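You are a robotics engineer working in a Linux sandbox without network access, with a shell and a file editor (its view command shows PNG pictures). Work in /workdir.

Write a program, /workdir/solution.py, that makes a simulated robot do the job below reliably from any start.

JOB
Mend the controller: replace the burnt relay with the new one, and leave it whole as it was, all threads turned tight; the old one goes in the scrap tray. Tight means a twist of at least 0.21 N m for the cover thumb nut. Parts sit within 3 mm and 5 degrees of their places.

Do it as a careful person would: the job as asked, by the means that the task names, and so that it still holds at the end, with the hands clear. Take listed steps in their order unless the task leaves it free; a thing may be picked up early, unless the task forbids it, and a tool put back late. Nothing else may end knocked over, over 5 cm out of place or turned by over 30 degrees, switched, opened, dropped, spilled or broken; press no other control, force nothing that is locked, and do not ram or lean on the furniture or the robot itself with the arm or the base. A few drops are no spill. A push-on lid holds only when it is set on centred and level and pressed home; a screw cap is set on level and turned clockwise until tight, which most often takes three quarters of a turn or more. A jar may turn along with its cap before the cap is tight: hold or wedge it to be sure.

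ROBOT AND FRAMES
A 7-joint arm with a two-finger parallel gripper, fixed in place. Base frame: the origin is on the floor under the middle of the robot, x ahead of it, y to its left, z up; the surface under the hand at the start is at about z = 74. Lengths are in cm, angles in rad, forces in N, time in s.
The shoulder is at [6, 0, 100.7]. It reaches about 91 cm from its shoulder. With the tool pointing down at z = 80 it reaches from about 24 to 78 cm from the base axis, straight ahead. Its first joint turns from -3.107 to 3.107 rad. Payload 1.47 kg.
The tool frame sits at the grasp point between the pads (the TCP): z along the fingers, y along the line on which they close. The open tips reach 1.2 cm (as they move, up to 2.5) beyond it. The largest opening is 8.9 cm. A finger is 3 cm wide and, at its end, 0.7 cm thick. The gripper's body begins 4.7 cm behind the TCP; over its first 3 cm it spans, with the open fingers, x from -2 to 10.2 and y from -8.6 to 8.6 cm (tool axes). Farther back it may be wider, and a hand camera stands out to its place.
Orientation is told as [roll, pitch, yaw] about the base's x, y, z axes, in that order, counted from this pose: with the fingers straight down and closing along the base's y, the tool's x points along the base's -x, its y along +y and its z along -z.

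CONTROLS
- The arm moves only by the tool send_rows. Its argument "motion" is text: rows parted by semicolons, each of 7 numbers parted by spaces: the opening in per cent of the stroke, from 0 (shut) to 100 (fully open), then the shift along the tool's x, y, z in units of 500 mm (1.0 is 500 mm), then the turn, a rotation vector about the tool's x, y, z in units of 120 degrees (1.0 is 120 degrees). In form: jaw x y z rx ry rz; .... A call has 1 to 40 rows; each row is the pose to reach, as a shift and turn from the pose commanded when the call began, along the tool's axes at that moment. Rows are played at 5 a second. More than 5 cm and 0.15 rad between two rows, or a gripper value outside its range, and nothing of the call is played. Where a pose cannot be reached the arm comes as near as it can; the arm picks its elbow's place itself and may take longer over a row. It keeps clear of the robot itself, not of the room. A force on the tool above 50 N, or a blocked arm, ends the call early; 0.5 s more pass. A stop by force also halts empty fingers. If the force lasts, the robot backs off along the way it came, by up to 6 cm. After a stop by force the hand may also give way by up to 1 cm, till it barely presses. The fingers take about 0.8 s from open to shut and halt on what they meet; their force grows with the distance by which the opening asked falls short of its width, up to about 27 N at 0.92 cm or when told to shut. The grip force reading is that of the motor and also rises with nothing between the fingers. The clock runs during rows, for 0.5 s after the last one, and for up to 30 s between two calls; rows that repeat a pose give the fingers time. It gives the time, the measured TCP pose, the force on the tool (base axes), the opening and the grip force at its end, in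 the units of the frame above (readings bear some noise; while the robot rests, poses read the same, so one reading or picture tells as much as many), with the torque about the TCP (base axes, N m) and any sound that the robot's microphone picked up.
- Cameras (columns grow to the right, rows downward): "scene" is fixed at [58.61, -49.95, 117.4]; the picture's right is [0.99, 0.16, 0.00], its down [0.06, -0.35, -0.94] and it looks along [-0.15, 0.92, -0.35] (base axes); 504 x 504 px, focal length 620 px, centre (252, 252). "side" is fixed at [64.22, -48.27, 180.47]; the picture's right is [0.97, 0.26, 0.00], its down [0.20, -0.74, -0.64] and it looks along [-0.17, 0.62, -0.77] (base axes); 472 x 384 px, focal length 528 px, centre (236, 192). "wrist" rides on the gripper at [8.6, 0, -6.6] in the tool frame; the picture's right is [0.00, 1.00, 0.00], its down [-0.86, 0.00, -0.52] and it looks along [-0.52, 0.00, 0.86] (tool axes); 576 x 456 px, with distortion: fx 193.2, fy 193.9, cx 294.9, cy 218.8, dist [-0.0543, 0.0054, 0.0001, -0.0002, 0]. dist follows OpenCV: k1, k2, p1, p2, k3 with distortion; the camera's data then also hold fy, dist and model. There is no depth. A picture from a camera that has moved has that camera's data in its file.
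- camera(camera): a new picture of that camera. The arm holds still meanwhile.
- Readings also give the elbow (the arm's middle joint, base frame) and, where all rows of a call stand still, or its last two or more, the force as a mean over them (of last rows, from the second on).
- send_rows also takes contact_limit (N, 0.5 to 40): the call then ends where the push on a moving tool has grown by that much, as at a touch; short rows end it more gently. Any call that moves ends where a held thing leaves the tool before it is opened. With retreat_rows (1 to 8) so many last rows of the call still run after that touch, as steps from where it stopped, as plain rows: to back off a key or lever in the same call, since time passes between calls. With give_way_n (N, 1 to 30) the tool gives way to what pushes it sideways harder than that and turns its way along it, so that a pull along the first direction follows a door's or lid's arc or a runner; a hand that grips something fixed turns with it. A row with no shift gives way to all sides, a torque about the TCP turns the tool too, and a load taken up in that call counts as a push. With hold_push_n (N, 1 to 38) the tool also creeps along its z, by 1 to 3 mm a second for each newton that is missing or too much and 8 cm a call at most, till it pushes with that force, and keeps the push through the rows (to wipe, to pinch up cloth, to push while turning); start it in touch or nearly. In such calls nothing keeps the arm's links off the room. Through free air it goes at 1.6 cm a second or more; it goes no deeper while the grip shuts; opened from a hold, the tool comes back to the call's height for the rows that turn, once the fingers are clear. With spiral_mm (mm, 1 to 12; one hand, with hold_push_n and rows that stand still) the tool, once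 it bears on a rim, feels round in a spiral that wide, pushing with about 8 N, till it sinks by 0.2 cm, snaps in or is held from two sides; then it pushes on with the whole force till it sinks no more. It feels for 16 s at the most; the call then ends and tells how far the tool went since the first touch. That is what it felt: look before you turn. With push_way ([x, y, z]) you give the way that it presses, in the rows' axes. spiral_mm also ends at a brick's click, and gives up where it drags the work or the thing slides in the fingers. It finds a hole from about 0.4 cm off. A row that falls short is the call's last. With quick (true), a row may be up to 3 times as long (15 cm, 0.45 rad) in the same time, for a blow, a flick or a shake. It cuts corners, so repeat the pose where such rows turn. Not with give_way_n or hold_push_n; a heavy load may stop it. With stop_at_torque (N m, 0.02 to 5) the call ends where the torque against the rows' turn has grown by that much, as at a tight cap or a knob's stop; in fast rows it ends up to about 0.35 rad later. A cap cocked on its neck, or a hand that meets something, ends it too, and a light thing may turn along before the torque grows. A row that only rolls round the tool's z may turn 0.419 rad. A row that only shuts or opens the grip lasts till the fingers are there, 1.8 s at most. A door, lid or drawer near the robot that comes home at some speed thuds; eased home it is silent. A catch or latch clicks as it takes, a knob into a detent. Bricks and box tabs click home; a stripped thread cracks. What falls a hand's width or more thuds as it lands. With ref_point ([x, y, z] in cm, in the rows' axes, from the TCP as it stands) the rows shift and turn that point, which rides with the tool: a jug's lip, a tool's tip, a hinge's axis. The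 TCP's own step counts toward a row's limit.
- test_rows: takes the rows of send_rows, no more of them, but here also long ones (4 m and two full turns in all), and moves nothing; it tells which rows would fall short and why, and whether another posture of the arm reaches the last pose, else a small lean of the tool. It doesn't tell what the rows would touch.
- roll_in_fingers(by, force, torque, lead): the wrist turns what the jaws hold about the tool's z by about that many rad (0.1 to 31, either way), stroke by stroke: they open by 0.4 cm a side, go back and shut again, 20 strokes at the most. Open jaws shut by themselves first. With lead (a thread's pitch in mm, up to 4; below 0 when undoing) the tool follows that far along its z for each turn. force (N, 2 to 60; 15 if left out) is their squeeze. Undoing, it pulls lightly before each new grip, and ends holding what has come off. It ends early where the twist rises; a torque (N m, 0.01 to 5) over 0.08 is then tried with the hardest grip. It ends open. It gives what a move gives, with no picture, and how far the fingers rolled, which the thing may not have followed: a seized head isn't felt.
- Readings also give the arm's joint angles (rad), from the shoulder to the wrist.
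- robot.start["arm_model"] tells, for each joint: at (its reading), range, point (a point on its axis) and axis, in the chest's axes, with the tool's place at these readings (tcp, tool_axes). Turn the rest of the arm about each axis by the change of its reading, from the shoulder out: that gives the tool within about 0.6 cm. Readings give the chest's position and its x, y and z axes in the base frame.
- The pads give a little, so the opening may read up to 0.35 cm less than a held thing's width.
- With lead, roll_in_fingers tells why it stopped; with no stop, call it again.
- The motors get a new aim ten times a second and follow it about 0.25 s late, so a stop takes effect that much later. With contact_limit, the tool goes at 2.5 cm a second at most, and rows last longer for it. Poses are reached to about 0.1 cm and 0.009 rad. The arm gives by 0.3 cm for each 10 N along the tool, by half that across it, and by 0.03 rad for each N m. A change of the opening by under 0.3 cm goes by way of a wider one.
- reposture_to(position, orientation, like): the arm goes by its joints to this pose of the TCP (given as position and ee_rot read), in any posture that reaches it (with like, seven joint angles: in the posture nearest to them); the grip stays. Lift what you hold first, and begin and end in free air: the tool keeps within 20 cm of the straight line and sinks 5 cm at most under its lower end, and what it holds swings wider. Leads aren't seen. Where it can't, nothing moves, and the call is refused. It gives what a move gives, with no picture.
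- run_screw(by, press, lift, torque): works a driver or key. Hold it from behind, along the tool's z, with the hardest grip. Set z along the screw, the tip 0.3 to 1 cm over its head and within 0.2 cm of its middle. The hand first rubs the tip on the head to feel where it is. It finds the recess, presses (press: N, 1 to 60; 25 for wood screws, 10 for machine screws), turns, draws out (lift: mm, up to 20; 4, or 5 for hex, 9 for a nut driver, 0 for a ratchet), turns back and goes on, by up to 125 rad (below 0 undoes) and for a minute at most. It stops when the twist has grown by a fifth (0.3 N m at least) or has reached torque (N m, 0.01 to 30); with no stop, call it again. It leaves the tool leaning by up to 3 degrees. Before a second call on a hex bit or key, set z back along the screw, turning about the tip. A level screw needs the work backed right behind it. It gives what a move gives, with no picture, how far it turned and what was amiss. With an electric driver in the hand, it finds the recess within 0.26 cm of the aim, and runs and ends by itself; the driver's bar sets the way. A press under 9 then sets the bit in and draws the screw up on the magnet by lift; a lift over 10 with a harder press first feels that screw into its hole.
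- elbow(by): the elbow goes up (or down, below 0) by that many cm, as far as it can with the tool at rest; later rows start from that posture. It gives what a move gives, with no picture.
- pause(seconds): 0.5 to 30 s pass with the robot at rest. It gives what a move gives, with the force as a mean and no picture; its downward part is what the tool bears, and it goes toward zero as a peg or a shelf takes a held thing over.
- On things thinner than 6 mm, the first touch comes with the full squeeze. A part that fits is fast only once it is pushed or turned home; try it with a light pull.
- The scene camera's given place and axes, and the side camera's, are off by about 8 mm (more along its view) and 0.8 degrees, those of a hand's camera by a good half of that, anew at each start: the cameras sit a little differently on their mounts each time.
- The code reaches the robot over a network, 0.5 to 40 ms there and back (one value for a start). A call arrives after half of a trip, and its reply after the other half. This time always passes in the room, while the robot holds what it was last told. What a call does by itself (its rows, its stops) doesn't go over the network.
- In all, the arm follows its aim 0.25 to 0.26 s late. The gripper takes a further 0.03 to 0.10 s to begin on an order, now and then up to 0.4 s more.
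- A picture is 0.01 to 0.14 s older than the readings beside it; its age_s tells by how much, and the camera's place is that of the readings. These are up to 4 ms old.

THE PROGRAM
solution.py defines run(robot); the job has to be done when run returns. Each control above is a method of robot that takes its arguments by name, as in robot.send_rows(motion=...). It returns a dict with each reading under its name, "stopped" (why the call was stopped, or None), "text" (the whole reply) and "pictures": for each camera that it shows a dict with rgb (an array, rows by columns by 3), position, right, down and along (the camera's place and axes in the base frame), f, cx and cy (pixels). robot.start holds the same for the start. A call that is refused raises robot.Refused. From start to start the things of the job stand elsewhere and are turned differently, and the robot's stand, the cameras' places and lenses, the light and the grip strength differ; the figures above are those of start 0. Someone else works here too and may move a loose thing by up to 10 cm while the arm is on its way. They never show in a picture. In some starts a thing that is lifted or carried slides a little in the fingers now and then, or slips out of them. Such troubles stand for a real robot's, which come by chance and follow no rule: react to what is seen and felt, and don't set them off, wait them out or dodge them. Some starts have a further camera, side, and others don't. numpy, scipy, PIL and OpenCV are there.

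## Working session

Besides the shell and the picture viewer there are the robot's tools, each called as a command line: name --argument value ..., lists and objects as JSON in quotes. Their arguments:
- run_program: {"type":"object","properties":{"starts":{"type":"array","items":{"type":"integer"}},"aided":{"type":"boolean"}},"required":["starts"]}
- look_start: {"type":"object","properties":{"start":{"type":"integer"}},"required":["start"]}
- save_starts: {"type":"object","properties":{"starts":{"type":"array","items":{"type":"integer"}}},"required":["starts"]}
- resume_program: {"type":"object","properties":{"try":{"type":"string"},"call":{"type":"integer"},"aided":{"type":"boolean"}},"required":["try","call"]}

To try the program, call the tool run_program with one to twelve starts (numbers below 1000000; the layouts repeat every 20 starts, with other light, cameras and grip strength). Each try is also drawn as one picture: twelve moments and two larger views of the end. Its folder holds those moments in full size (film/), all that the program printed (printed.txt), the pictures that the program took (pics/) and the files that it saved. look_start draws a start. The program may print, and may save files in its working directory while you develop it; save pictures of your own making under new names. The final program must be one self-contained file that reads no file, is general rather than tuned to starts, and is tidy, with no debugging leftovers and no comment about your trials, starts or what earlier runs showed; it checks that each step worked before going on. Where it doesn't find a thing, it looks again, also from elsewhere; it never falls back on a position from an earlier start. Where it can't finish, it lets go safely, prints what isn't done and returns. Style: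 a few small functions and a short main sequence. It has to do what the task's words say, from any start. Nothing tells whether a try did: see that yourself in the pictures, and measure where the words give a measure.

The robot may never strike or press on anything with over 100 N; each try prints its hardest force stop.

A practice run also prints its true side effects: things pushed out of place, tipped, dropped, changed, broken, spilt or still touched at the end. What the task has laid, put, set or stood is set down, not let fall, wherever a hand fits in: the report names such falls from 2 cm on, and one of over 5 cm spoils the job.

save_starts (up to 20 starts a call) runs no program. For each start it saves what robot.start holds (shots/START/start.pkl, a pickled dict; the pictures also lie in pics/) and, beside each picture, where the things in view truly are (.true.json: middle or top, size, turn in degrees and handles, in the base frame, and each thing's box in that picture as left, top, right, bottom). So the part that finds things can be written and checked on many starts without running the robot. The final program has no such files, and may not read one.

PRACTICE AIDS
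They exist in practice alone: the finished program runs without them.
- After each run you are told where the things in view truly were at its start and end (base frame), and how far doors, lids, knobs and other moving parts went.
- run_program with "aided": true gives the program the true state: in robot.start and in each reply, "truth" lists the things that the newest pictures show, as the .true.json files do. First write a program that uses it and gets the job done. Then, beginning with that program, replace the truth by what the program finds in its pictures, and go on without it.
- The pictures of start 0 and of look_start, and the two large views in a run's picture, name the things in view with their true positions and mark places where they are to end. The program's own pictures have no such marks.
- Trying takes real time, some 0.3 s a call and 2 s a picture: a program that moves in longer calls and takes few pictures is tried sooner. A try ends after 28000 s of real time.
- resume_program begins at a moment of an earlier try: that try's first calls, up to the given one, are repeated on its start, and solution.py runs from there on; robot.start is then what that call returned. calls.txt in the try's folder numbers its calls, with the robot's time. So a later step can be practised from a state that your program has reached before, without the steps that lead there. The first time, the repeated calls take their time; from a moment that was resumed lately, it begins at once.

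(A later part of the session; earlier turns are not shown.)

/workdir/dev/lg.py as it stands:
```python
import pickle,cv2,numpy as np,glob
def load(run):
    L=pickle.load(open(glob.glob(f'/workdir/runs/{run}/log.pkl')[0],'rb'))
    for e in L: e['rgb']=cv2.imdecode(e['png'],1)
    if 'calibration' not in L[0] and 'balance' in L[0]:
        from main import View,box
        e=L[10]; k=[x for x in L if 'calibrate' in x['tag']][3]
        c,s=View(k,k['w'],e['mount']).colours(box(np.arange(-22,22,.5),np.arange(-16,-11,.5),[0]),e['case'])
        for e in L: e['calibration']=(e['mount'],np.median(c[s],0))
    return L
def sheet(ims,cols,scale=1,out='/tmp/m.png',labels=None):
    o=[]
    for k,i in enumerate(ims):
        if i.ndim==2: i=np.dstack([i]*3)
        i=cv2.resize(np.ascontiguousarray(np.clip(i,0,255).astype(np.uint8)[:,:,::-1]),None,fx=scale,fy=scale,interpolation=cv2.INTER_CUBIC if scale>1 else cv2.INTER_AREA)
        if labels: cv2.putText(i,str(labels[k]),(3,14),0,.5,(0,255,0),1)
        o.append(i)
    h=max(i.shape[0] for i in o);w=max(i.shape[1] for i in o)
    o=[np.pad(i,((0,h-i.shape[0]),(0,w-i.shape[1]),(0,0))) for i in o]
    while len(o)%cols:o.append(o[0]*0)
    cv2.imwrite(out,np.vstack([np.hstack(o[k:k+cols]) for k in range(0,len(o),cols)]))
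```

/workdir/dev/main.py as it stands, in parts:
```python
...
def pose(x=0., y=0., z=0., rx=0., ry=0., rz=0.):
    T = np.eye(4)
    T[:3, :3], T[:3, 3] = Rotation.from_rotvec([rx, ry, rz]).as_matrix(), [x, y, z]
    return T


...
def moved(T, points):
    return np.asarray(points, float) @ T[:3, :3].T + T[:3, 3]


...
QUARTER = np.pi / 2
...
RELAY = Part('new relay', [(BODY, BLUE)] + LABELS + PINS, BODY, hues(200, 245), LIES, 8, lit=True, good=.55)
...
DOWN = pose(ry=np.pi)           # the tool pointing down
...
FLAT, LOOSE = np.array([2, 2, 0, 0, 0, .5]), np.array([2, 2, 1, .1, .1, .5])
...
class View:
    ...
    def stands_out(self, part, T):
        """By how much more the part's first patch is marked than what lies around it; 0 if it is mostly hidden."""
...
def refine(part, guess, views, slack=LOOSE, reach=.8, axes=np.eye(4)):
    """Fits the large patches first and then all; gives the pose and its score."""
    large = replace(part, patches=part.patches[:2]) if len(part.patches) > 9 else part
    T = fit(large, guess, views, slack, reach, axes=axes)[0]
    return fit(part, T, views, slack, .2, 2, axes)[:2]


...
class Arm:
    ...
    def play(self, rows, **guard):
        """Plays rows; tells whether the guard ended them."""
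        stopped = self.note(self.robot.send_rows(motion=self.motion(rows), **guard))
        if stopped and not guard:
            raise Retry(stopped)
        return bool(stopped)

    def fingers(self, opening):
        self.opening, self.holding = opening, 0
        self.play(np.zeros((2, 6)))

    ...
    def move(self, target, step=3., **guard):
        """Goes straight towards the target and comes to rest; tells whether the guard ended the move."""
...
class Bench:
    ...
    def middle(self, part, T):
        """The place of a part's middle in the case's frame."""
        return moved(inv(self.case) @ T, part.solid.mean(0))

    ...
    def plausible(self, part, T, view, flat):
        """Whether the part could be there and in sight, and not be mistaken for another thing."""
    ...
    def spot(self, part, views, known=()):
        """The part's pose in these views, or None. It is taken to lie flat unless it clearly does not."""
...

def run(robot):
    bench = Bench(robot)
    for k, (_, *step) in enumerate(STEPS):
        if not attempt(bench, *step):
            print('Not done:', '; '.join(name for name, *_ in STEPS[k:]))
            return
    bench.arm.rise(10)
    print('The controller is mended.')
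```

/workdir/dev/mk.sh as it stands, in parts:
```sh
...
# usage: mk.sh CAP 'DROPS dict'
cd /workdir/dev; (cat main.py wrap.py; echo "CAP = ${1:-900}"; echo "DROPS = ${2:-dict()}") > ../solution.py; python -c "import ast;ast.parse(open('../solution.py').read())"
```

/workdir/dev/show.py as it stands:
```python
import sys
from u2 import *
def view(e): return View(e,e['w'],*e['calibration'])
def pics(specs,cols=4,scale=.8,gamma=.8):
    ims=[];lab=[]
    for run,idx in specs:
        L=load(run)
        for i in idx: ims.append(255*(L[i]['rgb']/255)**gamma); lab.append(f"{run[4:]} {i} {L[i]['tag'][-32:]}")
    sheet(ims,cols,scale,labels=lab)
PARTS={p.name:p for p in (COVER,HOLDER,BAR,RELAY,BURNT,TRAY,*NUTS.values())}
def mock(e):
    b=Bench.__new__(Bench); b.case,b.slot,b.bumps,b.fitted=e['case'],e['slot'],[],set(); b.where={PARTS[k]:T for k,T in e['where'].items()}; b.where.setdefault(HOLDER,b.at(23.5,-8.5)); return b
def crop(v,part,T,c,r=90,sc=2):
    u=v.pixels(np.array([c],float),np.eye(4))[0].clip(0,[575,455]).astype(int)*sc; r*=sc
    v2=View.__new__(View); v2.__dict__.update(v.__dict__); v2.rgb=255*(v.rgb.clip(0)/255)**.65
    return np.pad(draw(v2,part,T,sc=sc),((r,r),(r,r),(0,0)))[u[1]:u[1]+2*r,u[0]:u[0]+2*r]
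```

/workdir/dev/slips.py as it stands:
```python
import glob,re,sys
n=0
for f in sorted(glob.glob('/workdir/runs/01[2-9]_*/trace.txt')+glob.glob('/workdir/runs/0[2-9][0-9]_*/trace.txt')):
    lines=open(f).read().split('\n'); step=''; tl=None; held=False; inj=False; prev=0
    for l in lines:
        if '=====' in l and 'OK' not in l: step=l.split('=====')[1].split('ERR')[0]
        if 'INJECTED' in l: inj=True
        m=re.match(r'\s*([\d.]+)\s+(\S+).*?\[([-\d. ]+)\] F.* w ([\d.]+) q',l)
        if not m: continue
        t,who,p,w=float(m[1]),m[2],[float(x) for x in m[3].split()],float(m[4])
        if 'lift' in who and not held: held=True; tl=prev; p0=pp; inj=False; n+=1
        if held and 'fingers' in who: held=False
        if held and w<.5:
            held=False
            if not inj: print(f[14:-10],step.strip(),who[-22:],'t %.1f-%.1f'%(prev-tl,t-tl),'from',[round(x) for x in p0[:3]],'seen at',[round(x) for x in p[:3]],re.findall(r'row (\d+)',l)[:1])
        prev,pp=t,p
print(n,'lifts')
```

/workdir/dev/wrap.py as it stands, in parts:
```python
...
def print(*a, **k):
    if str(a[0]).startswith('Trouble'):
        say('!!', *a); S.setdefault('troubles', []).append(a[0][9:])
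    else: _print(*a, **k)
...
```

```bash
cd /workdir/dev; export OMP_NUM_THREADS=1; grep "PIC" ../runs/017_start16/trace.txt | sed -n '48,76p' | cut -c1-80 | tr '\n' ';'; cat > a.py <<'E'
from show import *
pics([('017_start16',[47,50,51,53,54,55]),('017_start19',[31,32,33])],cols=3,scale=1)
E
python a.py && echo ok
```

```text
  498.4    PIC 47 plug_in>seat>has_slid>look;  517.1    PIC 48 plug_in>measure_case>look_from>look;  520.5    PIC 49 plug_in>measure_case>look_from>look;  523.1    PIC 50 plug_in>find>look_from>look;  525.3    PIC 51 plug_in>find>look_from>look;  527.6    PIC 52 plug_in>find>look_from>look;  531.7    PIC 53 plug_in>find>look_from>look;  538.9    PIC 54 plug_in>find>inspect>look_from>look;  542.4    PIC 55 plug_in>find>inspect>look_from>look;  542.4    PIC 56 plug_in>find>look;  553.9    PIC 57 plug_in>find>look_from>look;  559.4    PIC 58 plug_in>find>look_from>look;  566.0    PIC 59 plug_in>find>look_from>look;  572.3    PIC 60 plug_in>find>inspect>look_from>look;  575.7    PIC 61 plug_in>find>inspect>look_from>look;  575.7    PIC 62 plug_in>find>look;  584.5    PIC 63 plug_in>find>look_from>look;  589.4    PIC 64 plug_in>find>look_from>look;  591.4    PIC 65 plug_in>find>look_from>look;  593.6    PIC 66 plug_in>find>look_from>look;  595.7    PIC 67 plug_in>find>look_from>look;  599.7    PIC 68 plug_in>find>look_from>look;  604.5    PIC 69 plug_in>find>inspect>look_from>look;  607.9    PIC 70 plug_in>find>inspect>look_from>look;  607.9    PIC 71 plug_in>find>look;  617.0    PIC 72 plug_in>find>look_from>look;  621.5    PIC 73 plug_in>find>inspect>look_from>look;  624.9    PIC 74 plug_in>find>inspect>look_from>look;  624.9    PIC 75 plug_in>find>look;ok
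```

View /tmp/m.png

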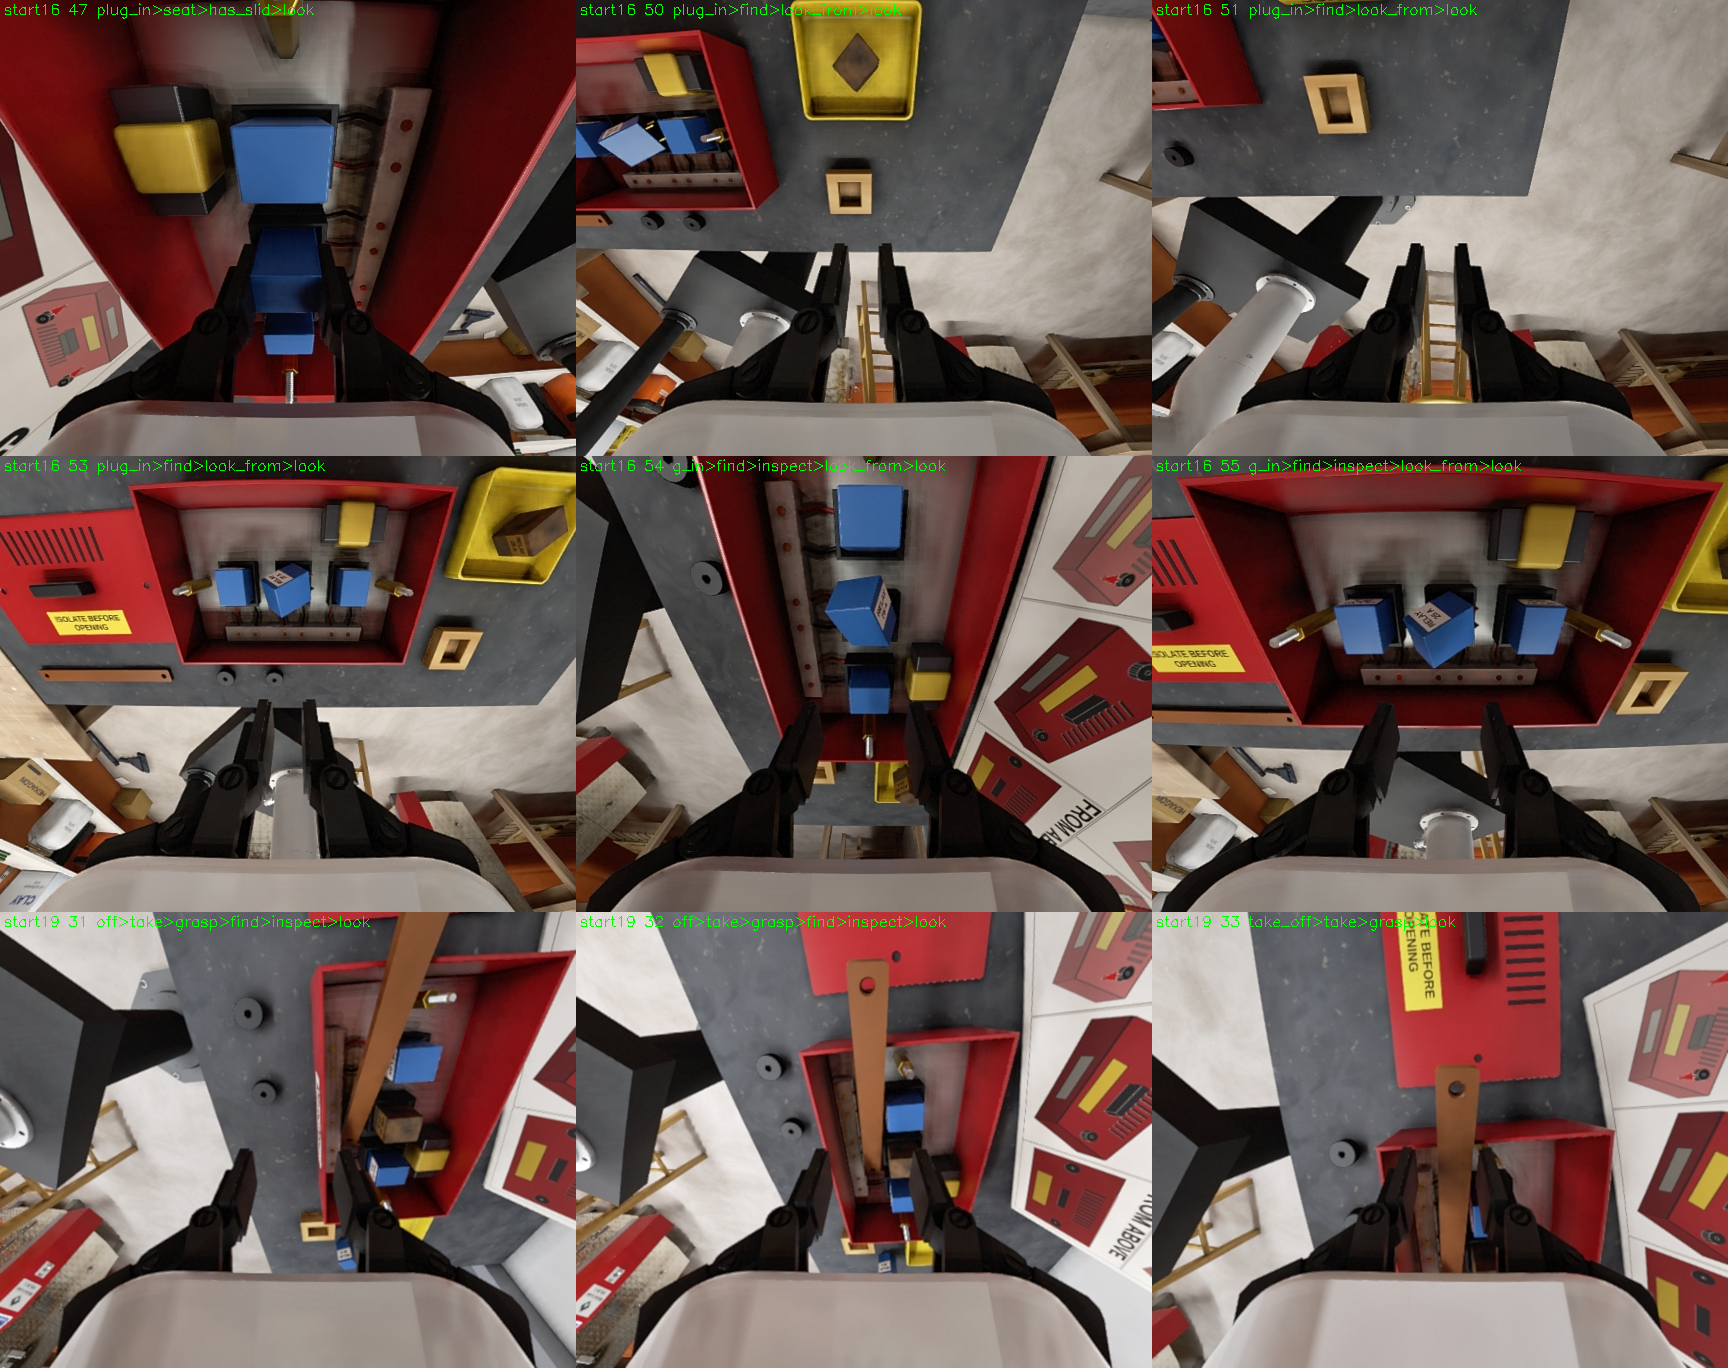

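```bash
cd /workdir/dev; export OMP_NUM_THREADS=1; cat u2.py; cat u10.py; cat > a.py <<'E'
from show import *
L=load('017_start16')
e=L[55]; print([t for t in e['truth'] if t['name']=='relay'])
b=mock(e); T=e['where']['new relay']; vs=[view(L[54]),view(L[55])]
S,sc=refine(RELAY,T,vs,LOOSE,1.)
print(sc,[v.stands_out(RELAY,S) for v in vs],b.plausible(RELAY,S,vs[1],False), b.middle(RELAY,S))
print(b.spot(RELAY,vs,[T]))
c=moved(S,[0,0,2.5])
sheet([crop(v,RELAY,S,c,70,4) for v in vs],2,1)
E
python a.py && echo ok
```

```text
import pickle,time,json,glob,sys
import numpy as np
from main import *
from lg import *
np.set_printoptions(precision=3,suppress=True,linewidth=170)
STARTS=[0,2,3,4,5,7,8,9,11,13,16,18]
def tr(e,name,near=None):
    c=[t for t in e['truth'] if t['name']==name]
    if not c: return None
    return c[0] if near is None else min(c,key=lambda t:norm(np.array(t.get('centre',t.get('top')))-near))
def draw(v,shape,T,im=None,sc=2):
    if im is None:
        im=v.rgb.copy(); im[v.clear==0]=im[v.clear==0]*.7+[0,50,50]
        im=cv2.resize(im,None,fx=sc,fy=sc,interpolation=cv2.INTER_CUBIC)
    if shape is not None and T is not None:
        for u in v.outline(shape,T)[1]: cv2.circle(im,tuple(int(x) for x in ((u+.5)*sc-.5)*8),8,(0,255,0),-1,cv2.LINE_8,3)
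    return im
def tool(e):
    T=np.eye(4); T[:3,:3]=e['R']; T[:3,3]=e['p']; return T
if __name__=='__main__':
  M={}
  for s in STARTS:
    L=load(f'009_start{s}'); t=tr(L[0],'controller cover')
    T0=pose(*t['centre'][:2],74,0,0,np.radians(t['yaw']))
    t0=time.time()
    case=detect(CONTROLLER,[View(L[0],L[0]['w'])],[TABLE],lambda T: abs(T[2, 3] - TABLE) < 4)
    print(numbers(inv(T0)@case),round(time.time()-t0,2),end=' ')
    case=pose(*case[:2,3],TABLE,rz=heading(case))
    mount = np.eye(4)
    for part, reach in ((replace(CONTROLLER, patches=CONTROLLER.patches[:2]), 2), (CONTROLLER, .2)):
        views = [View(e, e['w'], mount) for e in L[:4]]
        case, score, correction = fit(part, case, views, np.array([1, 1, 1, 0, 0, .05]), reach, lens_slack=np.repeat([.5, .01], 3))
        mount = mount @ correction
    colours, seen = views[0].colours(box(np.arange(-22, 22, .5), np.arange(-16, -11, .5), [0]), case)
    grey = np.median(colours[seen], 0)
    M[s]=(mount,case,grey.mean()/grey)
    print(s,numbers(inv(T0)@case)[[0,1,2,5]],round(score,2),grey,round(time.time()-t0,2))
  pickle.dump(M,open('mounts.pkl','wb'))
# re-evaluates spot() on the pictures after injected drops
from u8 import *
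from multiprocessing import Pool
def job(a):
    run,name,idx=a; L=load(run); out=[]
    for ii in idx:
        e=L[ii[-1]]; b=mock(e); V=[view(L[i]) for i in ii]; part=PARTS[name]; t0=time.time()
        T=b.spot(part,V,[b.where[part]]); tn,h=NAMES[name]
        c=moved(T,[0,0,h]) if T is not None else e['p']; t=tr(e,tn,c)
        if T is None: r='None' if t else '-'
        elif t is None: r='FALSE'
        else: r='%.1f/%d'%(norm(c-t['centre']),abs(np.degrees(np.arccos(T[2,2].clip(-1,1)))-t['tilt']))
        out.append(f'{ii[-1]}{"*"*(len(ii)>1)}:{r}')
    return run[4:]+' '+' '.join(out)
if __name__=='__main__':
    name,limit=sys.argv[1],int(sys.argv[2]); jobs=[]
    for run in sys.argv[3:]:
        idx=[i for n,i in spots(run) if n==name][:limit]
        if idx: jobs.append((run,name,idx))
    for r in Pool(2).imap(job,jobs): print(r,flush=True)
[{'name': 'relay', 'centre': [32.8, 36.2, 77.8], 'size': [2.8, 3.4, 5.0], 'yaw': -45.0, 'tilt': 1, 'foot_top_z': [75.3, 80.3]}, {'name': 'relay', 'centre': [36.7, 31.9, 78.5], 'size': [2.8, 3.4, 5.0], 'yaw': 113.0, 'tilt': 60, 'foot_top_z': [75.5, 81.5]}, {'name': 'relay', 'centre': [41.6, 27.4, 77.8], 'size': [2.8, 3.4, 5.0], 'yaw': -45.0, 'tilt': 0, 'foot_top_z': [75.3, 80.3]}]
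0.537296938974572 [np.float64(0.7715800287651531), np.float64(0.6977599248736599)] True [-0.677 -0.336  4.821]
None
ok
```

View /tmp/m.png

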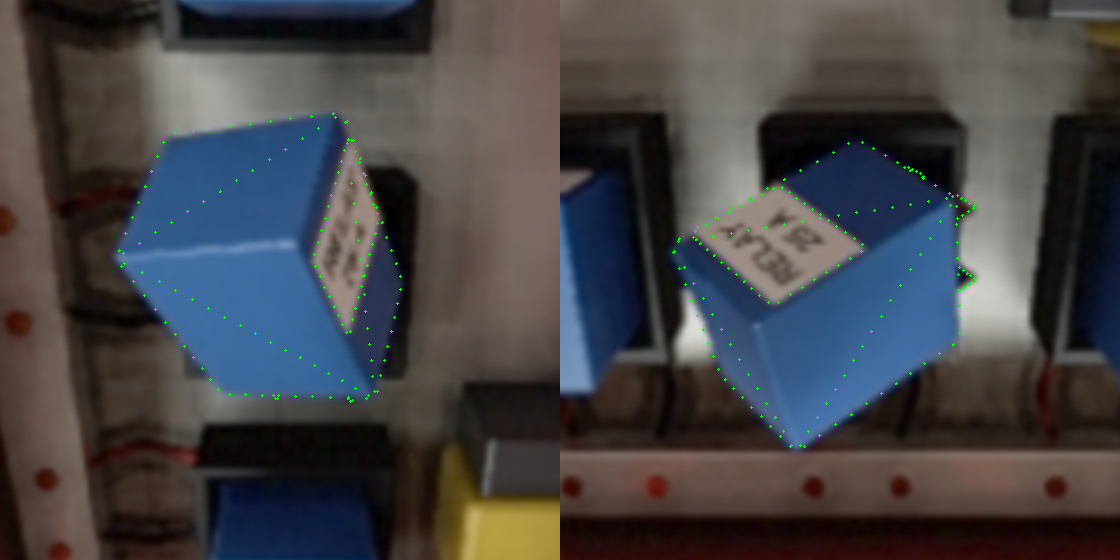

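```bash
cd /workdir/dev; python slips.py; cat ../runs/017_start5/trace.txt | grep -B6 -A25 "slipped" | grep -v "settle\|>look>travel\|let_go\|PIC" | sed 's/ F \[.*Mz [-0-9.]*//; s/ q \[[^]]*\]//; s/ cpu.*//' | cut -c1-180 | head -30; grep -h "has_slid True" ../runs/01[357]*/trace.txt | cut -c1-200
```

```text
013_start0 put_back ['keeper bar', 6.3] carry>travel>rise>move t 2.1-3.8 from [-34, -13, 3] seen at [-33, -13, 12] []
013_start6 screw_on [-1] carry>travel>rise>move t 2.1-4.1 from [-11, -14, 3] seen at [-11, -14, 14] []
015_start1 take_off ['left thumb nut'] >put>carry>travel>move t 2.1-4.2 from [-11, 0, 12] seen at [-11, -14, 14] []
015_start12 take_off ['keeper bar'] >put>carry>travel>move t 3.2-7.0 from [2, 0, 9] seen at [-30, -14, 12] []
015_start16 put_back ['keeper bar', 6.3] seat>carry>travel>move t 4.0-6.0 from [-33, -14, 3] seen at [-20, -8, 13] ['8']
015_start17 scrap [] carry>travel>move t 3.7-6.4 from [0, 0, 6] seen at [22, 5, 15] ['12']
015_start19 take_off ['keeper bar'] take>lift>rise>move t 0.0-2.1 from [-1, 0, 9] seen at [-1, 0, 12] ['8']
016_start17 take_off ['left thumb nut'] y_aside>put>lower>move t 5.7-8.2 from [-11, 0, 12] seen at [-11, -14, 10] ['8']
016_start17 take_off ['keeper bar'] y_aside>put>lower>move t 7.0-11.4 from [-2, 0, 9] seen at [-34, -13, 8] ['9']
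016_start3 redrop ['burnt relay'] move t 12.2-14.2 from [22, -4, 4] seen at [0, 0, 12] ['7']
017_start0 put_back ['keeper bar', 6.3] carry>travel>rise>move t 2.1-3.9 from [-34, -13, 3] seen at [-34, -13, 12] []
017_start0 put_back ['keeper bar', 6.3] carry>travel>rise>move t 41.6-45.4 from [-31, -13, 3] seen at [2, 1, 22] ['5']
017_start1 plug_in [] seat>lower>move t 7.8-10.9 from [36, -8, 5] seen at [0, 0, 10] ['9']
017_start1 plug_in [] >put>carry>travel>move t 4.0-8.7 from [7, -15, 4] seen at [7, -15, 13] ['20']
017_start1 plug_in [] >put>carry>travel>move t 3.9-6.7 from [7, -15, 3] seen at [7, -15, 13] ['12']
017_start1 plug_in [] carry>travel>rise>move t 2.2-4.1 from [5, -15, 4] seen at [5, -15, 15] []
017_start16 plug_in [] seat>carry>travel>move t 23.5-24.7 from [36, 5, 5] seen at [0, 0, 15] []
017_start19 take_off ['keeper bar'] >put>carry>travel>move t 3.3-5.4 from [-1, 0, 9] seen at [-16, -6, 12] ['8']
017_start3 screw_on [1] _nut>carry>travel>move t 4.0-5.9 from [-3, -14, 3] seen at [1, -10, 14] ['7']
017_start3 screw_on [1] >put>carry>travel>move t 4.0-6.1 from [-1, -11, 3] seen at [-4, -15, 14] []
017_start5 screw_on [-1] carry>travel>rise>move t 2.1-4.0 from [-11, -14, 3] seen at [-11, -14, 14] ['7']
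480 lifts
  703.0    start_nut>take>grasp>move  {'contact_limit': 4} [-11.01 -14.08   2.63  -0.    -0.     0.87] w 4.38 
  704.5    start_nut>take>grasp>fingers   [-11.01 -14.08   2.65  -0.    -0.     0.87] w 2.7 
  704.5 * grasp left thumb nut held [-0.01  0.   -2.65  0.    0.   -0.13]
  706.6    start_nut>take>lift>rise>move  {'contact_limit': 30} [-11.05 -13.98   5.14   0.    -0.     0.87] w 2.7 
  708.5    start_nut>carry>travel>rise>move   [-10.9  -13.99  14.01   0.    -0.     0.87] w 0.0 ['stopped in row 7: the held thing left the tool; the commanded pose is now the meas
  708.5 !! Trouble: it slipped out of the fingers
  714.2    rise>move   [-10.98 -14.11  21.09   0.    -0.     0.87] w 1.42 
  715.1     elbow {'by': 20} [-10.98 -14.11  21.07   0.    -0.     0.87] w 1.42 ['out of reach, approached as far as the arm can: row 1']
  720.8 * measure_case ERR [-0.03  0.1   0.06] yaw 0.08
  724.1 * spot left thumb nut [-11.65 -14.43  -0.    -0.    -0.    -3.14] ERR [-0.06 -0.04 -0.  ] yaw -5.6 tilt 0/0
  730.5 * spot left thumb nut [-11.61 -14.52  -0.    -0.    -0.    -3.14] ERR [-0.02 -0.14 -0.  ] yaw -5.8 tilt 0/0
  730.5 * find left thumb nut [-11.61 -14.52  -0.    -0.    -0.    -3.14] ERR [-0.02 -0.14 -0.  ] yaw -5.8 tilt 0/0
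  732.3    start_nut>take>grasp>travel>move   [-11.58 -14.61  13.81  -0.     0.     0.7 ] w 4.43 
  740.0    start_nut>take>grasp>move  {'contact_limit': 4} [-11.63 -14.5    2.62  -0.     0.     0.7 ] w 4.43 
  461.3 * has_slid True [0.35 0.83] new relay held [ 0.14 -0.04 -5.64 -0.   -0.02  0.  ] ERR [ 0.08 -0.04 -0.05] yaw -0.3 tilt 1/0 cpu 0.3
  596.3 * has_slid True [0.25 0.97] cover held [ 0.07  0.03 -3.48 -0.   -0.   -0.  ] ERR [0.04 0.02 0.01] yaw -0.4 tilt 0/0 cpu 1.1
  397.8 * has_slid True [0.27 0.73] burnt relay held [-0.02  0.04 -4.7   0.   -0.04  0.  ] ERR [-0.08  0.02  0.01] yaw -0.4 tilt 2/0 cpu 0.2
  239.4 * has_slid True [0.08 0.52] left thumb nut held [-0.55  0.06 -2.53 -0.    0.03  0.01] ERR [-0.05 -0.46  0.35] yaw 72.9 tilt 1/0 cpu 0.2
  246.2 * has_slid True [0.12 0.54] left thumb nut held [ 0.22 -0.   -3.01  0.   -0.15 -0.  ] ERR [-0.04  0.24 -0.13] yaw -30.9 tilt 9/1 cpu 0.2
  383.6 * has_slid True [0.38 0.77] burnt relay held [ 0.47  0.07 -5.31  0.   -0.12 -0.01] ERR [ 0.03  0.21 -0.21] yaw -0.2 tilt 7/0 cpu 0.3
  561.1 * has_slid True [0.47 0.8 ] burnt relay held [ 0.38  0.02 -5.18 -0.18 -0.    3.13] ERR [-0.14  0.05 -0.1 ] yaw 0.1 tilt 7/0 cpu 0.3
  392.4 * has_slid True [0.42 0.8 ] burnt relay held [ 0.44 -0.02 -5.08  0.22 -0.01 -3.13] ERR [-0.13  0.07 -0.08] yaw 0.3 tilt 8/0 cpu 0.4
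  248.1 * has_slid True [0.13 0.68] left thumb nut held [ 0.05 -0.04 -3.07  0.    0.    0.  ] ERR [ 0.11  0.13 -0.22] yaw -5.9 tilt 0/0 cpu 0.2
  383.3 * has_slid True [0.42 0.75] burnt relay held [ 0.49  0.04 -5.24 -0.   -0.09 -0.02] ERR [ 0.13  0.18 -0.22] yaw -1.2 tilt 5/1 cpu 0.4
  140.4 * has_slid True [0.16 0.67] right thumb nut held [ 0.06  0.02 -3.03 -0.   -0.01 -3.14] ERR [-0.04  0.16 -0.22] yaw -12.0 tilt 0/1 cpu 0.1
  346.9 * has_slid True [0.61 0.81] keeper bar held [ 1.4   0.02 -2.93 -0.    0.01  0.  ] ERR [-0.09 -0.03 -0.11] yaw 0.2 tilt 0/1 cpu 2.0
  408.6 * has_slid True [0.51 0.73] burnt relay held [ 0.37 -0.02 -5.22 -0.1  -0.    3.13] ERR [-0.18  0.2  -0.24] yaw -0.5 tilt 4/0 cpu 0.3
  394.3 * has_slid True [0.58 0.79] burnt relay held [ 0.27  0.03 -5.12  0.   -0.1   0.  ] ERR [ 0.    0.   -0.01] yaw 0.4 tilt 6/0 cpu 0.4
  402.3 * has_slid True [0.38 0.69] burnt relay held [ 0.68 -0.02 -5.38  0.01 -0.15  0.01] ERR [-0.25  0.07 -0.33] yaw 0.7 tilt 3/6 cpu 0.3
  905.4 * has_slid True [0.54 0.77] burnt relay held [ 0.3   0.04 -5.29 -0.03 -0.01  3.14] ERR [-0.21  0.18 -0.24] yaw -0.5 tilt 1/0 cpu 0.3
 1026.0 * has_slid True [0.57 0.73] keeper bar held [ 1.56 -0.03 -2.92  0.04  0.    3.14] ERR [ 0.08 -0.01 -0.01] yaw -0.5 tilt 2/179 cpu 1.4
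  291.9 * has_slid True [0.13 0.95] cover held [ 0.07 -0.03 -3.85 -0.01  0.01  0.  ] ERR [ 0.02 -0.02  0.  ] yaw 0.3 tilt 0/0 cpu 1.6
  392.9 * has_slid True [0.53 0.9 ] burnt relay held [ 0.42  0.04 -5.32  0.   -0.09 -0.  ] ERR [ 0.07  0.06 -0.21] yaw -0.0 tilt 5/1 cpu 0.3
  557.7 * has_slid True [0.59 0.97] cover held [ 0.05 -0.03 -3.45 -0.    0.   -0.  ] ERR [-0.04 -0.03  0.01] yaw 0.3 tilt 0/0 cpu 1.5
  265.8 * has_slid True [0.38 0.66] left thumb nut held [-0.07 -0.02 -2.96 -0.    0.   -0.  ] ERR [-0.03 -0.12  0.  ] yaw 20.0 tilt 0/0 cpu 0.2
  400.7 * has_slid True [0.52 0.72] burnt relay held [ 0.2  -0.01 -5.1  -0.01 -0.09  0.02] ERR [ 0.05  0.   -0.1 ] yaw 0.6 tilt 5/1 cpu 0.3
  404.0 * has_slid True [0.59 0.76] burnt relay held [ 0.5   0.   -5.07 -0.01 -0.19  0.02] ERR [ 0.07  0.03 -0.03] yaw 0.9 tilt 6/5 cpu 0.3
  412.5 * has_slid True [0.56 0.79] burnt relay held [ 0.2  -0.02 -5.19 -0.01 -0.02  0.01] ERR [ 0.13 -0.16 -0.16] yaw 0.5 tilt 10/11 cpu 0.3
  465.9 * has_slid True [0.42 0.62] burnt relay held [ 0.26  0.   -5.13  0.01 -0.07 -0.  ] ERR [-0.    0.03 -0.15] yaw 0.4 tilt 4/0 cpu 0.4
  384.3 * has_slid True [0.27 0.66] burnt relay held [ 1.24 -0.08 -5.83 -0.49  0.    3.09] ERR [-0.27  0.36 -0.92] yaw -1.0 tilt 18/0 cpu 0.4
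  699.6 * has_slid True [0.28 0.71] keeper bar held [ 1.41 -0.04 -3.26  0.32 -0.01  3.09] ERR [ 0.08 -0.05 -0.03] yaw 0.2 tilt 11/164 cpu 2.0
  704.3 * has_slid True [0.17 0.68] keeper bar held [-0.35 -0.04 -3.36  0.91 -0.    2.95] ERR [1.41 0.   0.55] yaw 0.1 tilt 22/157 cpu 1.8
  306.4 * has_slid True [0.5  0.95] cover held [ 0.07 -0.04 -3.32 -0.01  0.01 -3.14] ERR [-0.08  0.08  0.02] yaw 0.0 tilt 0/0 cpu 2.2
  498.4 * has_slid True [0.62 0.8 ] new relay held [ 0.22  0.03 -5.1  -0.   -0.04  0.01] ERR [-0.15 -0.   -0.04] yaw 0.3 tilt 2/0 cpu 0.5
  469.8 * has_slid True [0.37 0.66] new relay held [ 0.06  0.   -5.35 -0.   -0.    0.  ] ERR [ 0.02  0.03 -0.12] yaw 0.0 tilt 0/0 cpu 0.4
  249.5 * has_slid True [0.21 0.74] left thumb nut held [ 0.05  0.01 -3.07 -0.   -0.01 -0.  ] ERR [ 0.05  0.09 -0.12] yaw -16.7 tilt 0/1 cpu 0.2
  238.8 * has_slid True [0.24 0.81] left thumb nut held [-0.    0.04 -2.95 -0.   -0.   -0.  ] ERR [-0.05  0.03 -0.12] yaw 72.2 tilt 0/1 cpu 0.2
  281.3 * has_slid True [0.91 0.96] cover held [-0.02  0.06 -3.15 -0.    0.01  0.  ] ERR [-0.08  0.1   0.01] yaw -0.1 tilt 0/0 cpu 2.0
  642.3 * has_slid True [0.24 0.56] right thumb nut held [ 0.04 -0.01 -2.42 -0.    0.01 -2.58] ERR [-0.14  0.09  0.13] yaw 46.1 tilt 0/1 cpu 0.1
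  132.1 * has_slid True [0.38 0.75] right thumb nut held [ 0.02  0.04 -2.9  -0.    0.   -3.13] ERR [ 0.   -0.   -0.12] yaw -3.1 tilt 0/1 cpu 0.2
  243.1 * has_slid True [0.25 0.72] left thumb nut held [-0.    0.02 -2.91 -0.    0.   -0.  ] ERR [-0.06  0.03 -0.08] yaw 42.2 tilt 0/2 cpu 0.1
  441.4 * has_slid True [0.57 0.78] new relay held [-0.09  0.06 -4.97 -0.   -0.03  0.02] ERR [ 0.   -0.11 -0.01] yaw 0.4 tilt 2/0 cpu 0.4
  503.9 * has_slid True [0.57 0.75] keeper bar held [ 1.52 -0.06 -2.92  0.    0.03  0.  ] ERR [ 0.   -0.08  0.02] yaw 0.2 tilt 1/1 cpu 1.9
  406.4 * has_slid True [0.41 0.66] burnt relay held [ 0.07 -0.03 -5.54 -0.   -0.    0.  ] ERR [-0.01 -0.02 -0.11] yaw -0.4 tilt 0/0 cpu 0.2
  465.4 * has_slid True [0.26 0.64] new relay held [-0.06 -0.06 -6.97 -0.02 -0.   -3.13] ERR [ 0.03 -0.01  0.01] yaw 0.2 tilt 0/1 cpu 0.5
```

```bash
cd /workdir/runs/017_start0; sed -n '440,577p' trace.txt | grep -v "settle\|>look>travel\|let_go\|None none\|PIC.*look_from" | sed 's/ q \[[^]]*\]//; s/ cpu.*//' | cut -c1-230 | head -70; cd ../../dev; cat > a.py <<'E'
from show import *
L=load('017_start0')
print([(i,e['tag'][-20:]) for i,e in enumerate(L) if i>67][:16])
pics([('017_start0',[70,72,74,75,77,79])],cols=3,scale=.9)
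E
python a.py
```

```text
  633.6 !! Trouble: it slipped out of the fingers
  639.2    rise>move   [-33.72 -13.27  21.03  -0.     0.    -0.  ] F [0.4, 0.3, 1.1] Mz -0.01 w 1.4 
  640.1     elbow {'by': 20} [-33.73 -13.27  21.01  -0.     0.    -0.  ] F [0.2, 0.3, 0.3] Mz -0.03 w 1.4 ['out of reach, approached as far as the arm can: row 1']
  646.4 * measure_case ERR [-0.01 -0.02 -0.04] yaw 0.28
  649.5 * spot keeper bar [-32.77 -13.37  -0.     0.     0.     0.41] ERR [ 0.04 -0.04 -0.  ] yaw -0.5 tilt 0/180
  652.5    PIC 71 put_back>take>grasp>find>inspect>look
  654.1    PIC 72 put_back>take>grasp>find>inspect>look
  654.1 * spot keeper bar [-32.74 -13.33  -0.     0.     0.     0.4 ] ERR [ 0.06 -0.01 -0.  ] yaw -0.6 tilt 0/180
  654.1 * find keeper bar [-32.74 -13.33  -0.     0.     0.     0.4 ] ERR [ 0.06 -0.01 -0.  ] yaw -0.6 tilt 0/180
  655.6    take>grasp>travel>move   [-31.38 -12.7   12.13  -0.    -0.    -2.74] F [0.1, 0.7, -0.7] Mz -0.01 w 3.79 
  660.4    take>grasp>move  {'contact_limit': 4} [-31.37 -12.86   2.52  -0.    -0.    -2.74] F [-0.2, 0.7, 0.2] Mz 0.04 w 3.79 
  661.5    PIC 73 put_back>take>grasp>look
  662.7    take>grasp>fingers   [-31.34 -12.72   2.62  -0.    -0.    -2.74] F [-1.0, -0.6, 0.0] Mz 0.02 w 2.23 
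  662.7 * grasp keeper bar held [ 1.53  0.   -2.62  0.   -0.    3.14]
  664.8    take>lift>rise>move  {'contact_limit': 30} [-31.28 -12.68   5.1   -0.    -0.    -2.74] F [0.1, -1.2, -0.8] Mz 0.0 w 2.23 
  666.6    seat>carry>travel>rise>move   [-31.19 -12.71  12.35  -0.    -0.    -2.74] F [0.2, -0.1, -0.3] Mz 0.0 w 2.23 
  670.5    seat>carry>travel>move   [ 1.39  0.23 12.17  0.   -0.   -3.13] F [-0.7, -0.7, -0.9] Mz -0.03 w 2.23 
  670.5    PIC 74 put_back>seat>carry>has_slid>look
  670.5 * has_slid False [0.71 0.84] keeper bar held [ 1.54  0.02 -2.66  0.    0.    3.14] ERR [-0.01  0.03  0.31] yaw -0.6 tilt 0/178
  673.5    seat>lower>move  {'contact_limit': 4} [ 1.55 -0.04 11.73  0.01 -0.    3.14] F [1.5, 0.1, -0.7] Mz -0.01 w 2.23 
  677.0    seat>lower>rise>move  {'contact_limit': 3.5} [ 1.5  -0.04 10.04  0.   -0.   -3.14] F [0.9, 0.5, 1.3] Mz -0.15 w 2.23 ['stopped in row 9: the force on the tool changed by as much as was asked; the commanded pos']
  677.0 * lower 1.08
  677.0    PIC 75 put_back>seat>has_slid>look
  677.0 * has_slid False [0.72 0.81] keeper bar held [ 1.5  -0.   -2.73  0.01 -0.    3.14] ERR [0.07 0.01 0.21] yaw -0.6 tilt 0/178
  696.1    seat  {'hold_push_n': 8, 'spiral_mm': 4} [ 1.62  0.06  9.83  0.01  0.   -3.09] F [7.9, -9.3, 10.1] Mz -0.71 w 2.32 ['the tool went since the first touch: [0.12, -0.04, -0.19]']
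  698.5    seat>rise>move   [ 1.31  0.14 12.31  0.02  0.01 -3.09] F [10.5, -3.2, 0.2] Mz -0.54 w 2.32 
  699.6    seat>carry>travel>move   [ 1.31 -0.17 12.53 -0.01 -0.02 -3.13] F [6.5, -4.8, 0.2] Mz -0.11 w 2.32 
  699.6    PIC 76 put_back>seat>carry>has_slid>look
  699.6 * has_slid True [0.28 0.71] keeper bar held [ 1.41 -0.04 -3.26  0.32 -0.01  3.09] ERR [ 0.08 -0.05 -0.03] yaw 0.2 tilt 11/164
  703.0    seat>carry>travel>rise>move   [ 0.57 -0.16 15.09 -0.03 -0.02 -3.12] F [1.6, 2.3, -5.1] Mz -0.23 w 2.28 
  704.3    seat>carry>travel>move   [ 1.17 -0.09 15.03 -0.34  0.   -3.07] F [-6.3, 8.5, -7.1] Mz -0.17 w 2.28 
  704.3    PIC 77 put_back>seat>carry>has_slid>look
  704.3 * has_slid True [0.17 0.68] keeper bar held [-0.35 -0.04 -3.36  0.91 -0.    2.95] ERR [1.41 0.   0.55] yaw 0.1 tilt 22/157
  708.1    seat>carry>travel>rise>move   [ 2.24  0.57 22.03 -0.32  0.05 -3.08] F [-0.7, -0.5, -1.4] Mz 0.02 w 0.0 ['heard: thud', 'stopped in row 5: the held thing left the tool; the commanded pose is now the measured one']
  708.1 !! Trouble: it slipped out of the fingers
  713.8    rise>move   [ 2.16  0.55 25.16 -0.33  0.05 -3.08] F [-1.6, 0.2, 0.2] Mz 0.0 w 1.39 
  714.6     elbow {'by': 20} [ 2.16  0.55 25.16 -0.33  0.05 -3.08] F [-0.1, 0.2, 0.9] Mz 0.02 w 1.39 ['out of reach, approached as far as the arm can: row 1']
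  724.4 * measure_case ERR [-2.01  1.16 -0.04] yaw 0.26
  732.9 * spot keeper bar [ 1.8  -3.    2.93  0.89  0.25 -0.24] ERR [0.36 0.28 2.07] yaw -5.6 tilt 53/0
  741.0    PIC 82 put_back>take>grasp>find>inspect>look
  742.6    PIC 83 put_back>take>grasp>find>inspect>look
  742.6    PIC 84 put_back>take>grasp>find>look
  742.6 * spot keeper bar [ 1.66 -3.69  0.42 -0.05 -0.01 -0.  ] ERR [ 0.16 -0.08 -0.28] yaw 0.0 tilt 3/0
  757.0    PIC 85 put_back>take>grasp>find>inspect>look
  758.6    PIC 86 put_back>take>grasp>find>inspect>look
  758.6 * spot keeper bar [ 1.59 -3.6   0.61  0.03 -0.   -0.01] ERR [ 0.09 -0.03 -0.09] yaw -0.2 tilt 2/0
  758.6 * find keeper bar [ 1.59 -3.6   0.61  0.03 -0.   -0.01] ERR [ 0.09 -0.03 -0.09] yaw -0.2 tilt 2/0
  767.5    take>grasp>travel>move   [ 0.12 -4.12 12.12  0.    0.   -0.01] F [-0.4, -0.3, -0.9] Mz 0.01 w 3.79 
  772.1    take>grasp>move  {'contact_limit': 4} [ 0.09 -3.99  8.76  0.   -0.   -0.01] F [-0.1, -0.8, 0.2] Mz -0.06 w 3.79 ['stopped in row 8: the force on the tool changed by as much as was asked; the commanded pos']
  772.1 !! grasp something is in the way of the keeper bar
  772.1 !! Trouble: something is in the way of the keeper bar
  777.8    rise>move   [ 0.11 -4.01 21.13  0.   -0.   -0.01] F [0.0, 0.2, -0.4] Mz 0.0 w 3.79 
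  778.6     elbow {'by': 20} [ 0.1  -4.   21.12  0.   -0.   -0.01] F [0.6, 0.1, -0.7] Mz -0.03 w 3.79 ['out of reach, approached as far as the arm can: row 1']
  783.3 * measure_case ERR [-0.7   0.39 -0.04] yaw 0.27
  785.0 * spot keeper bar [-0.07 -3.52  0.61  0.1  -0.03 -0.01] ERR [-0.06  0.02 -0.09] yaw -0.4 tilt 6/0
  795.0    PIC 90 put_back>take>grasp>find>inspect>look
  796.6    PIC 91 put_back>take>grasp>find>inspect>look
  796.6 * spot keeper bar [ 0.07 -3.59  0.61  0.01  0.   -0.01] ERR [ 0.1  -0.02 -0.09] yaw -0.2 tilt 1/0
  796.6 * find keeper bar [ 0.07 -3.59  0.61  0.01  0.   -0.01] ERR [ 0.1  -0.02 -0.09] yaw -0.2 tilt 1/0
  808.9    take>grasp>travel>move   [ 1.72 -3.89 12.21  0.   -0.   -2.74] F [-0.3, 0.5, 0.1] Mz 0.02 w 3.79 
  810.4    take>grasp>travel>move   [ 1.68 -4.05 12.1  -0.    0.    3.13] F [-0.1, -0.2, 0.2] Mz 0.01 w 3.79 
  813.8    take>grasp>move  {'contact_limit': 4} [ 1.59 -3.96  8.78 -0.   -0.    3.13] F [-0.6, -1.1, 0.7] Mz 0.01 w 3.79 ['stopped in row 7: the force on the tool changed by as much as was asked; the commanded pos']
  813.8 !! grasp something is in the way of the keeper bar
  813.8 !! Trouble: something is in the way of the keeper bar
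  819.5    rise>move   [ 1.51 -4.04 21.18 -0.    0.    3.13] F [1.5, -0.1, -0.4] Mz 0.0 w 3.79 
  820.3     elbow {'by': 20} [ 1.51 -4.04 21.17 -0.    0.    3.13] F [0.1, 0.2, -0.7] Mz 0.02 w 3.79 ['out of reach, approached as far as the arm can: row 1']
  829.8 * measure_case ERR [-0.    0.01 -0.04] yaw 0.28
  831.5 * spot keeper bar [-0.78 -3.58  0.61  0.01  0.   -0.01] ERR [ 0.04  0.01 -0.09] yaw -0.2 tilt 1/0
  835.2    PIC 95 put_back>take>grasp>find>inspect>look
  836.8    PIC 96 put_back>take>grasp>find>inspect>look
[(68, '_case>look_from>look'), (69, '_case>look_from>look'), (70, '>find>look_from>look'), (71, 'sp>find>inspect>look'), (72, 'sp>find>inspect>look'), (73, 'back>take>grasp>look'), (74, '>carry>has_slid>look'), (75, 'k>seat>has_slid>look'), (76, '>carry>has_slid>look'), (77, '>carry>has_slid>look'), (78, '_case>look_from>look'), (79, '_case>look_from>look'), (80, '>find>look_from>look'), (81, '>find>look_from>look'), (82, 'sp>find>inspect>look'), (83, 'sp>find>inspect>look')]
```

View /tmp/m.png

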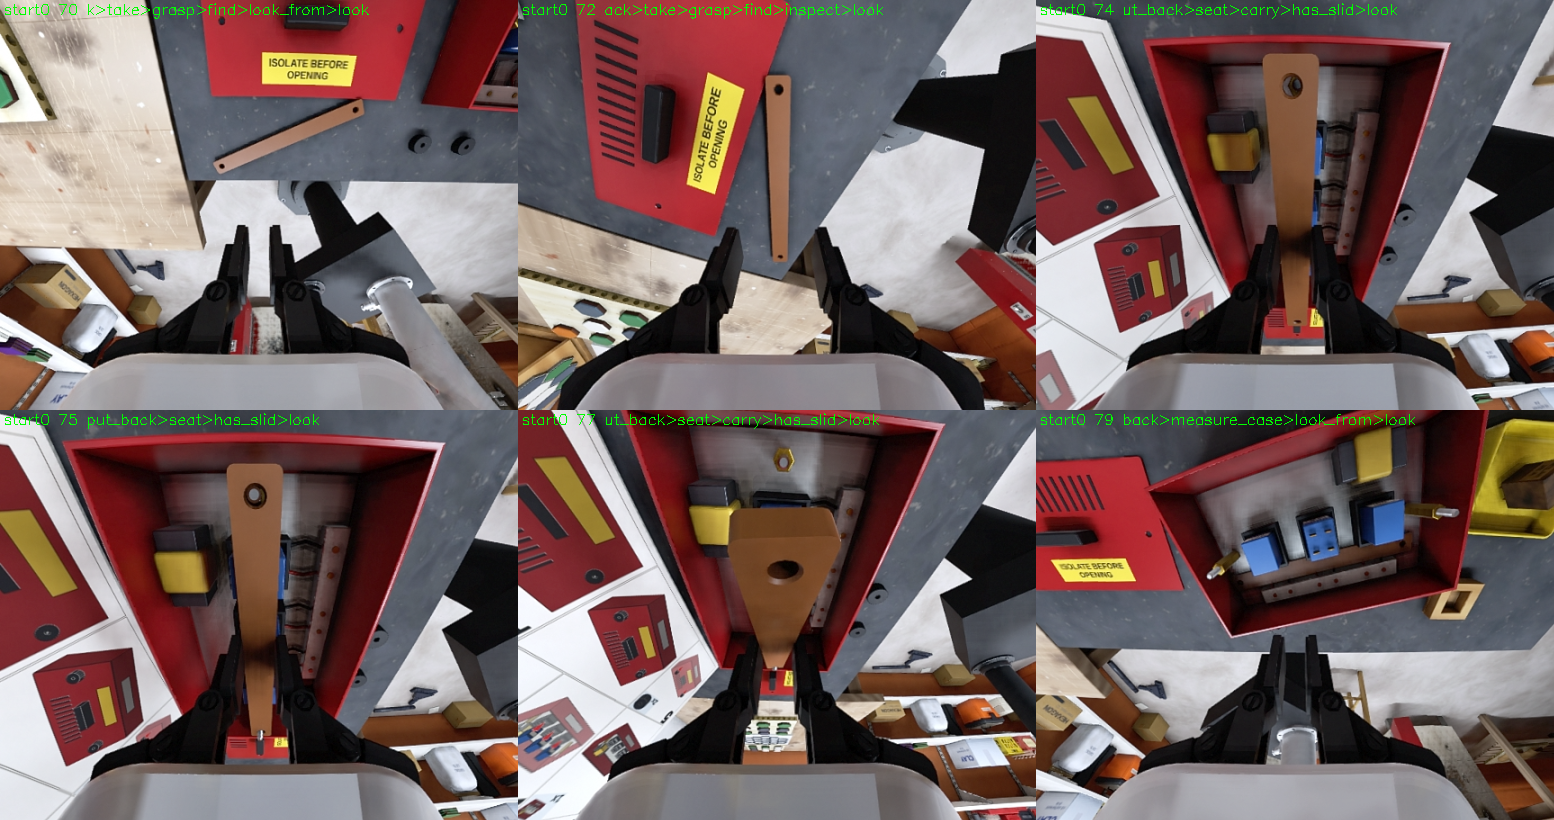

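```bash
cd /workdir/dev; python - <<'E'
src=open('main.py').read()
src=src[:src.index('def run(robot):')]+'''
def run(robot):
    import pickle
    arm=Arm(robot); out=[]
    for rz,ops in ((QUARTER+.16,(8.9,5,4.3,3,0)),(.16+np.pi,(4.3,))):
        arm.move(pose(55,-5,97,rz=rz)@DOWN)
        for o in ops:
            arm.fingers(o); arm.play(np.zeros((3,6)))
            out.append((arm.tool,arm.width,robot.camera(camera='scene')['pictures']['scene']))
    pickle.dump(out,open('hand.pkl','wb'))
'''
open('../solution.py','w').write(src)
E
```

```text
(no output)
```

run_program --starts '[0]' --aided true

```text
start 0: the program ran to its end; ended at 26 s after 21 calls; force stops 0; side effects: none; picture: runs/018_start0/film.png
truly, at the start (base frame, cm): controller cover middle [44.3, 38.9, 82.7], turned -45.0 degrees; relay middle [68.5, 7.8, 76.5], turned 57.0 degrees; cover thumb nut middle [36.6, 46.5, 82.4], turned -45.0 degrees; cover thumb nut middle [51.9, 31.3, 82.4], turned -45.0 degrees; scrap tray top [66.2, 25.5, 74.4], turned -45.0 degrees; kiln controller middle [44.3, 38.9, 78.2], turned -45.0 degrees
truly, at the end (base frame, cm): controller cover middle [44.3, 38.9, 82.7], turned -45.0 degrees; relay middle [68.5, 7.8, 76.5], turned 57.0 degrees; cover thumb nut middle [36.6, 46.5, 82.4], turned -45.0 degrees; cover thumb nut middle [51.9, 31.3, 82.4], turned -45.0 degrees; scrap tray top [66.2, 25.5, 74.4], turned -45.0 degrees; spares holder middle [54.9, 16.3, 75.1], turned -45.0 degrees; scrap tray middle [66.2, 25.5, 75.5], turned -45.0 degrees
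```

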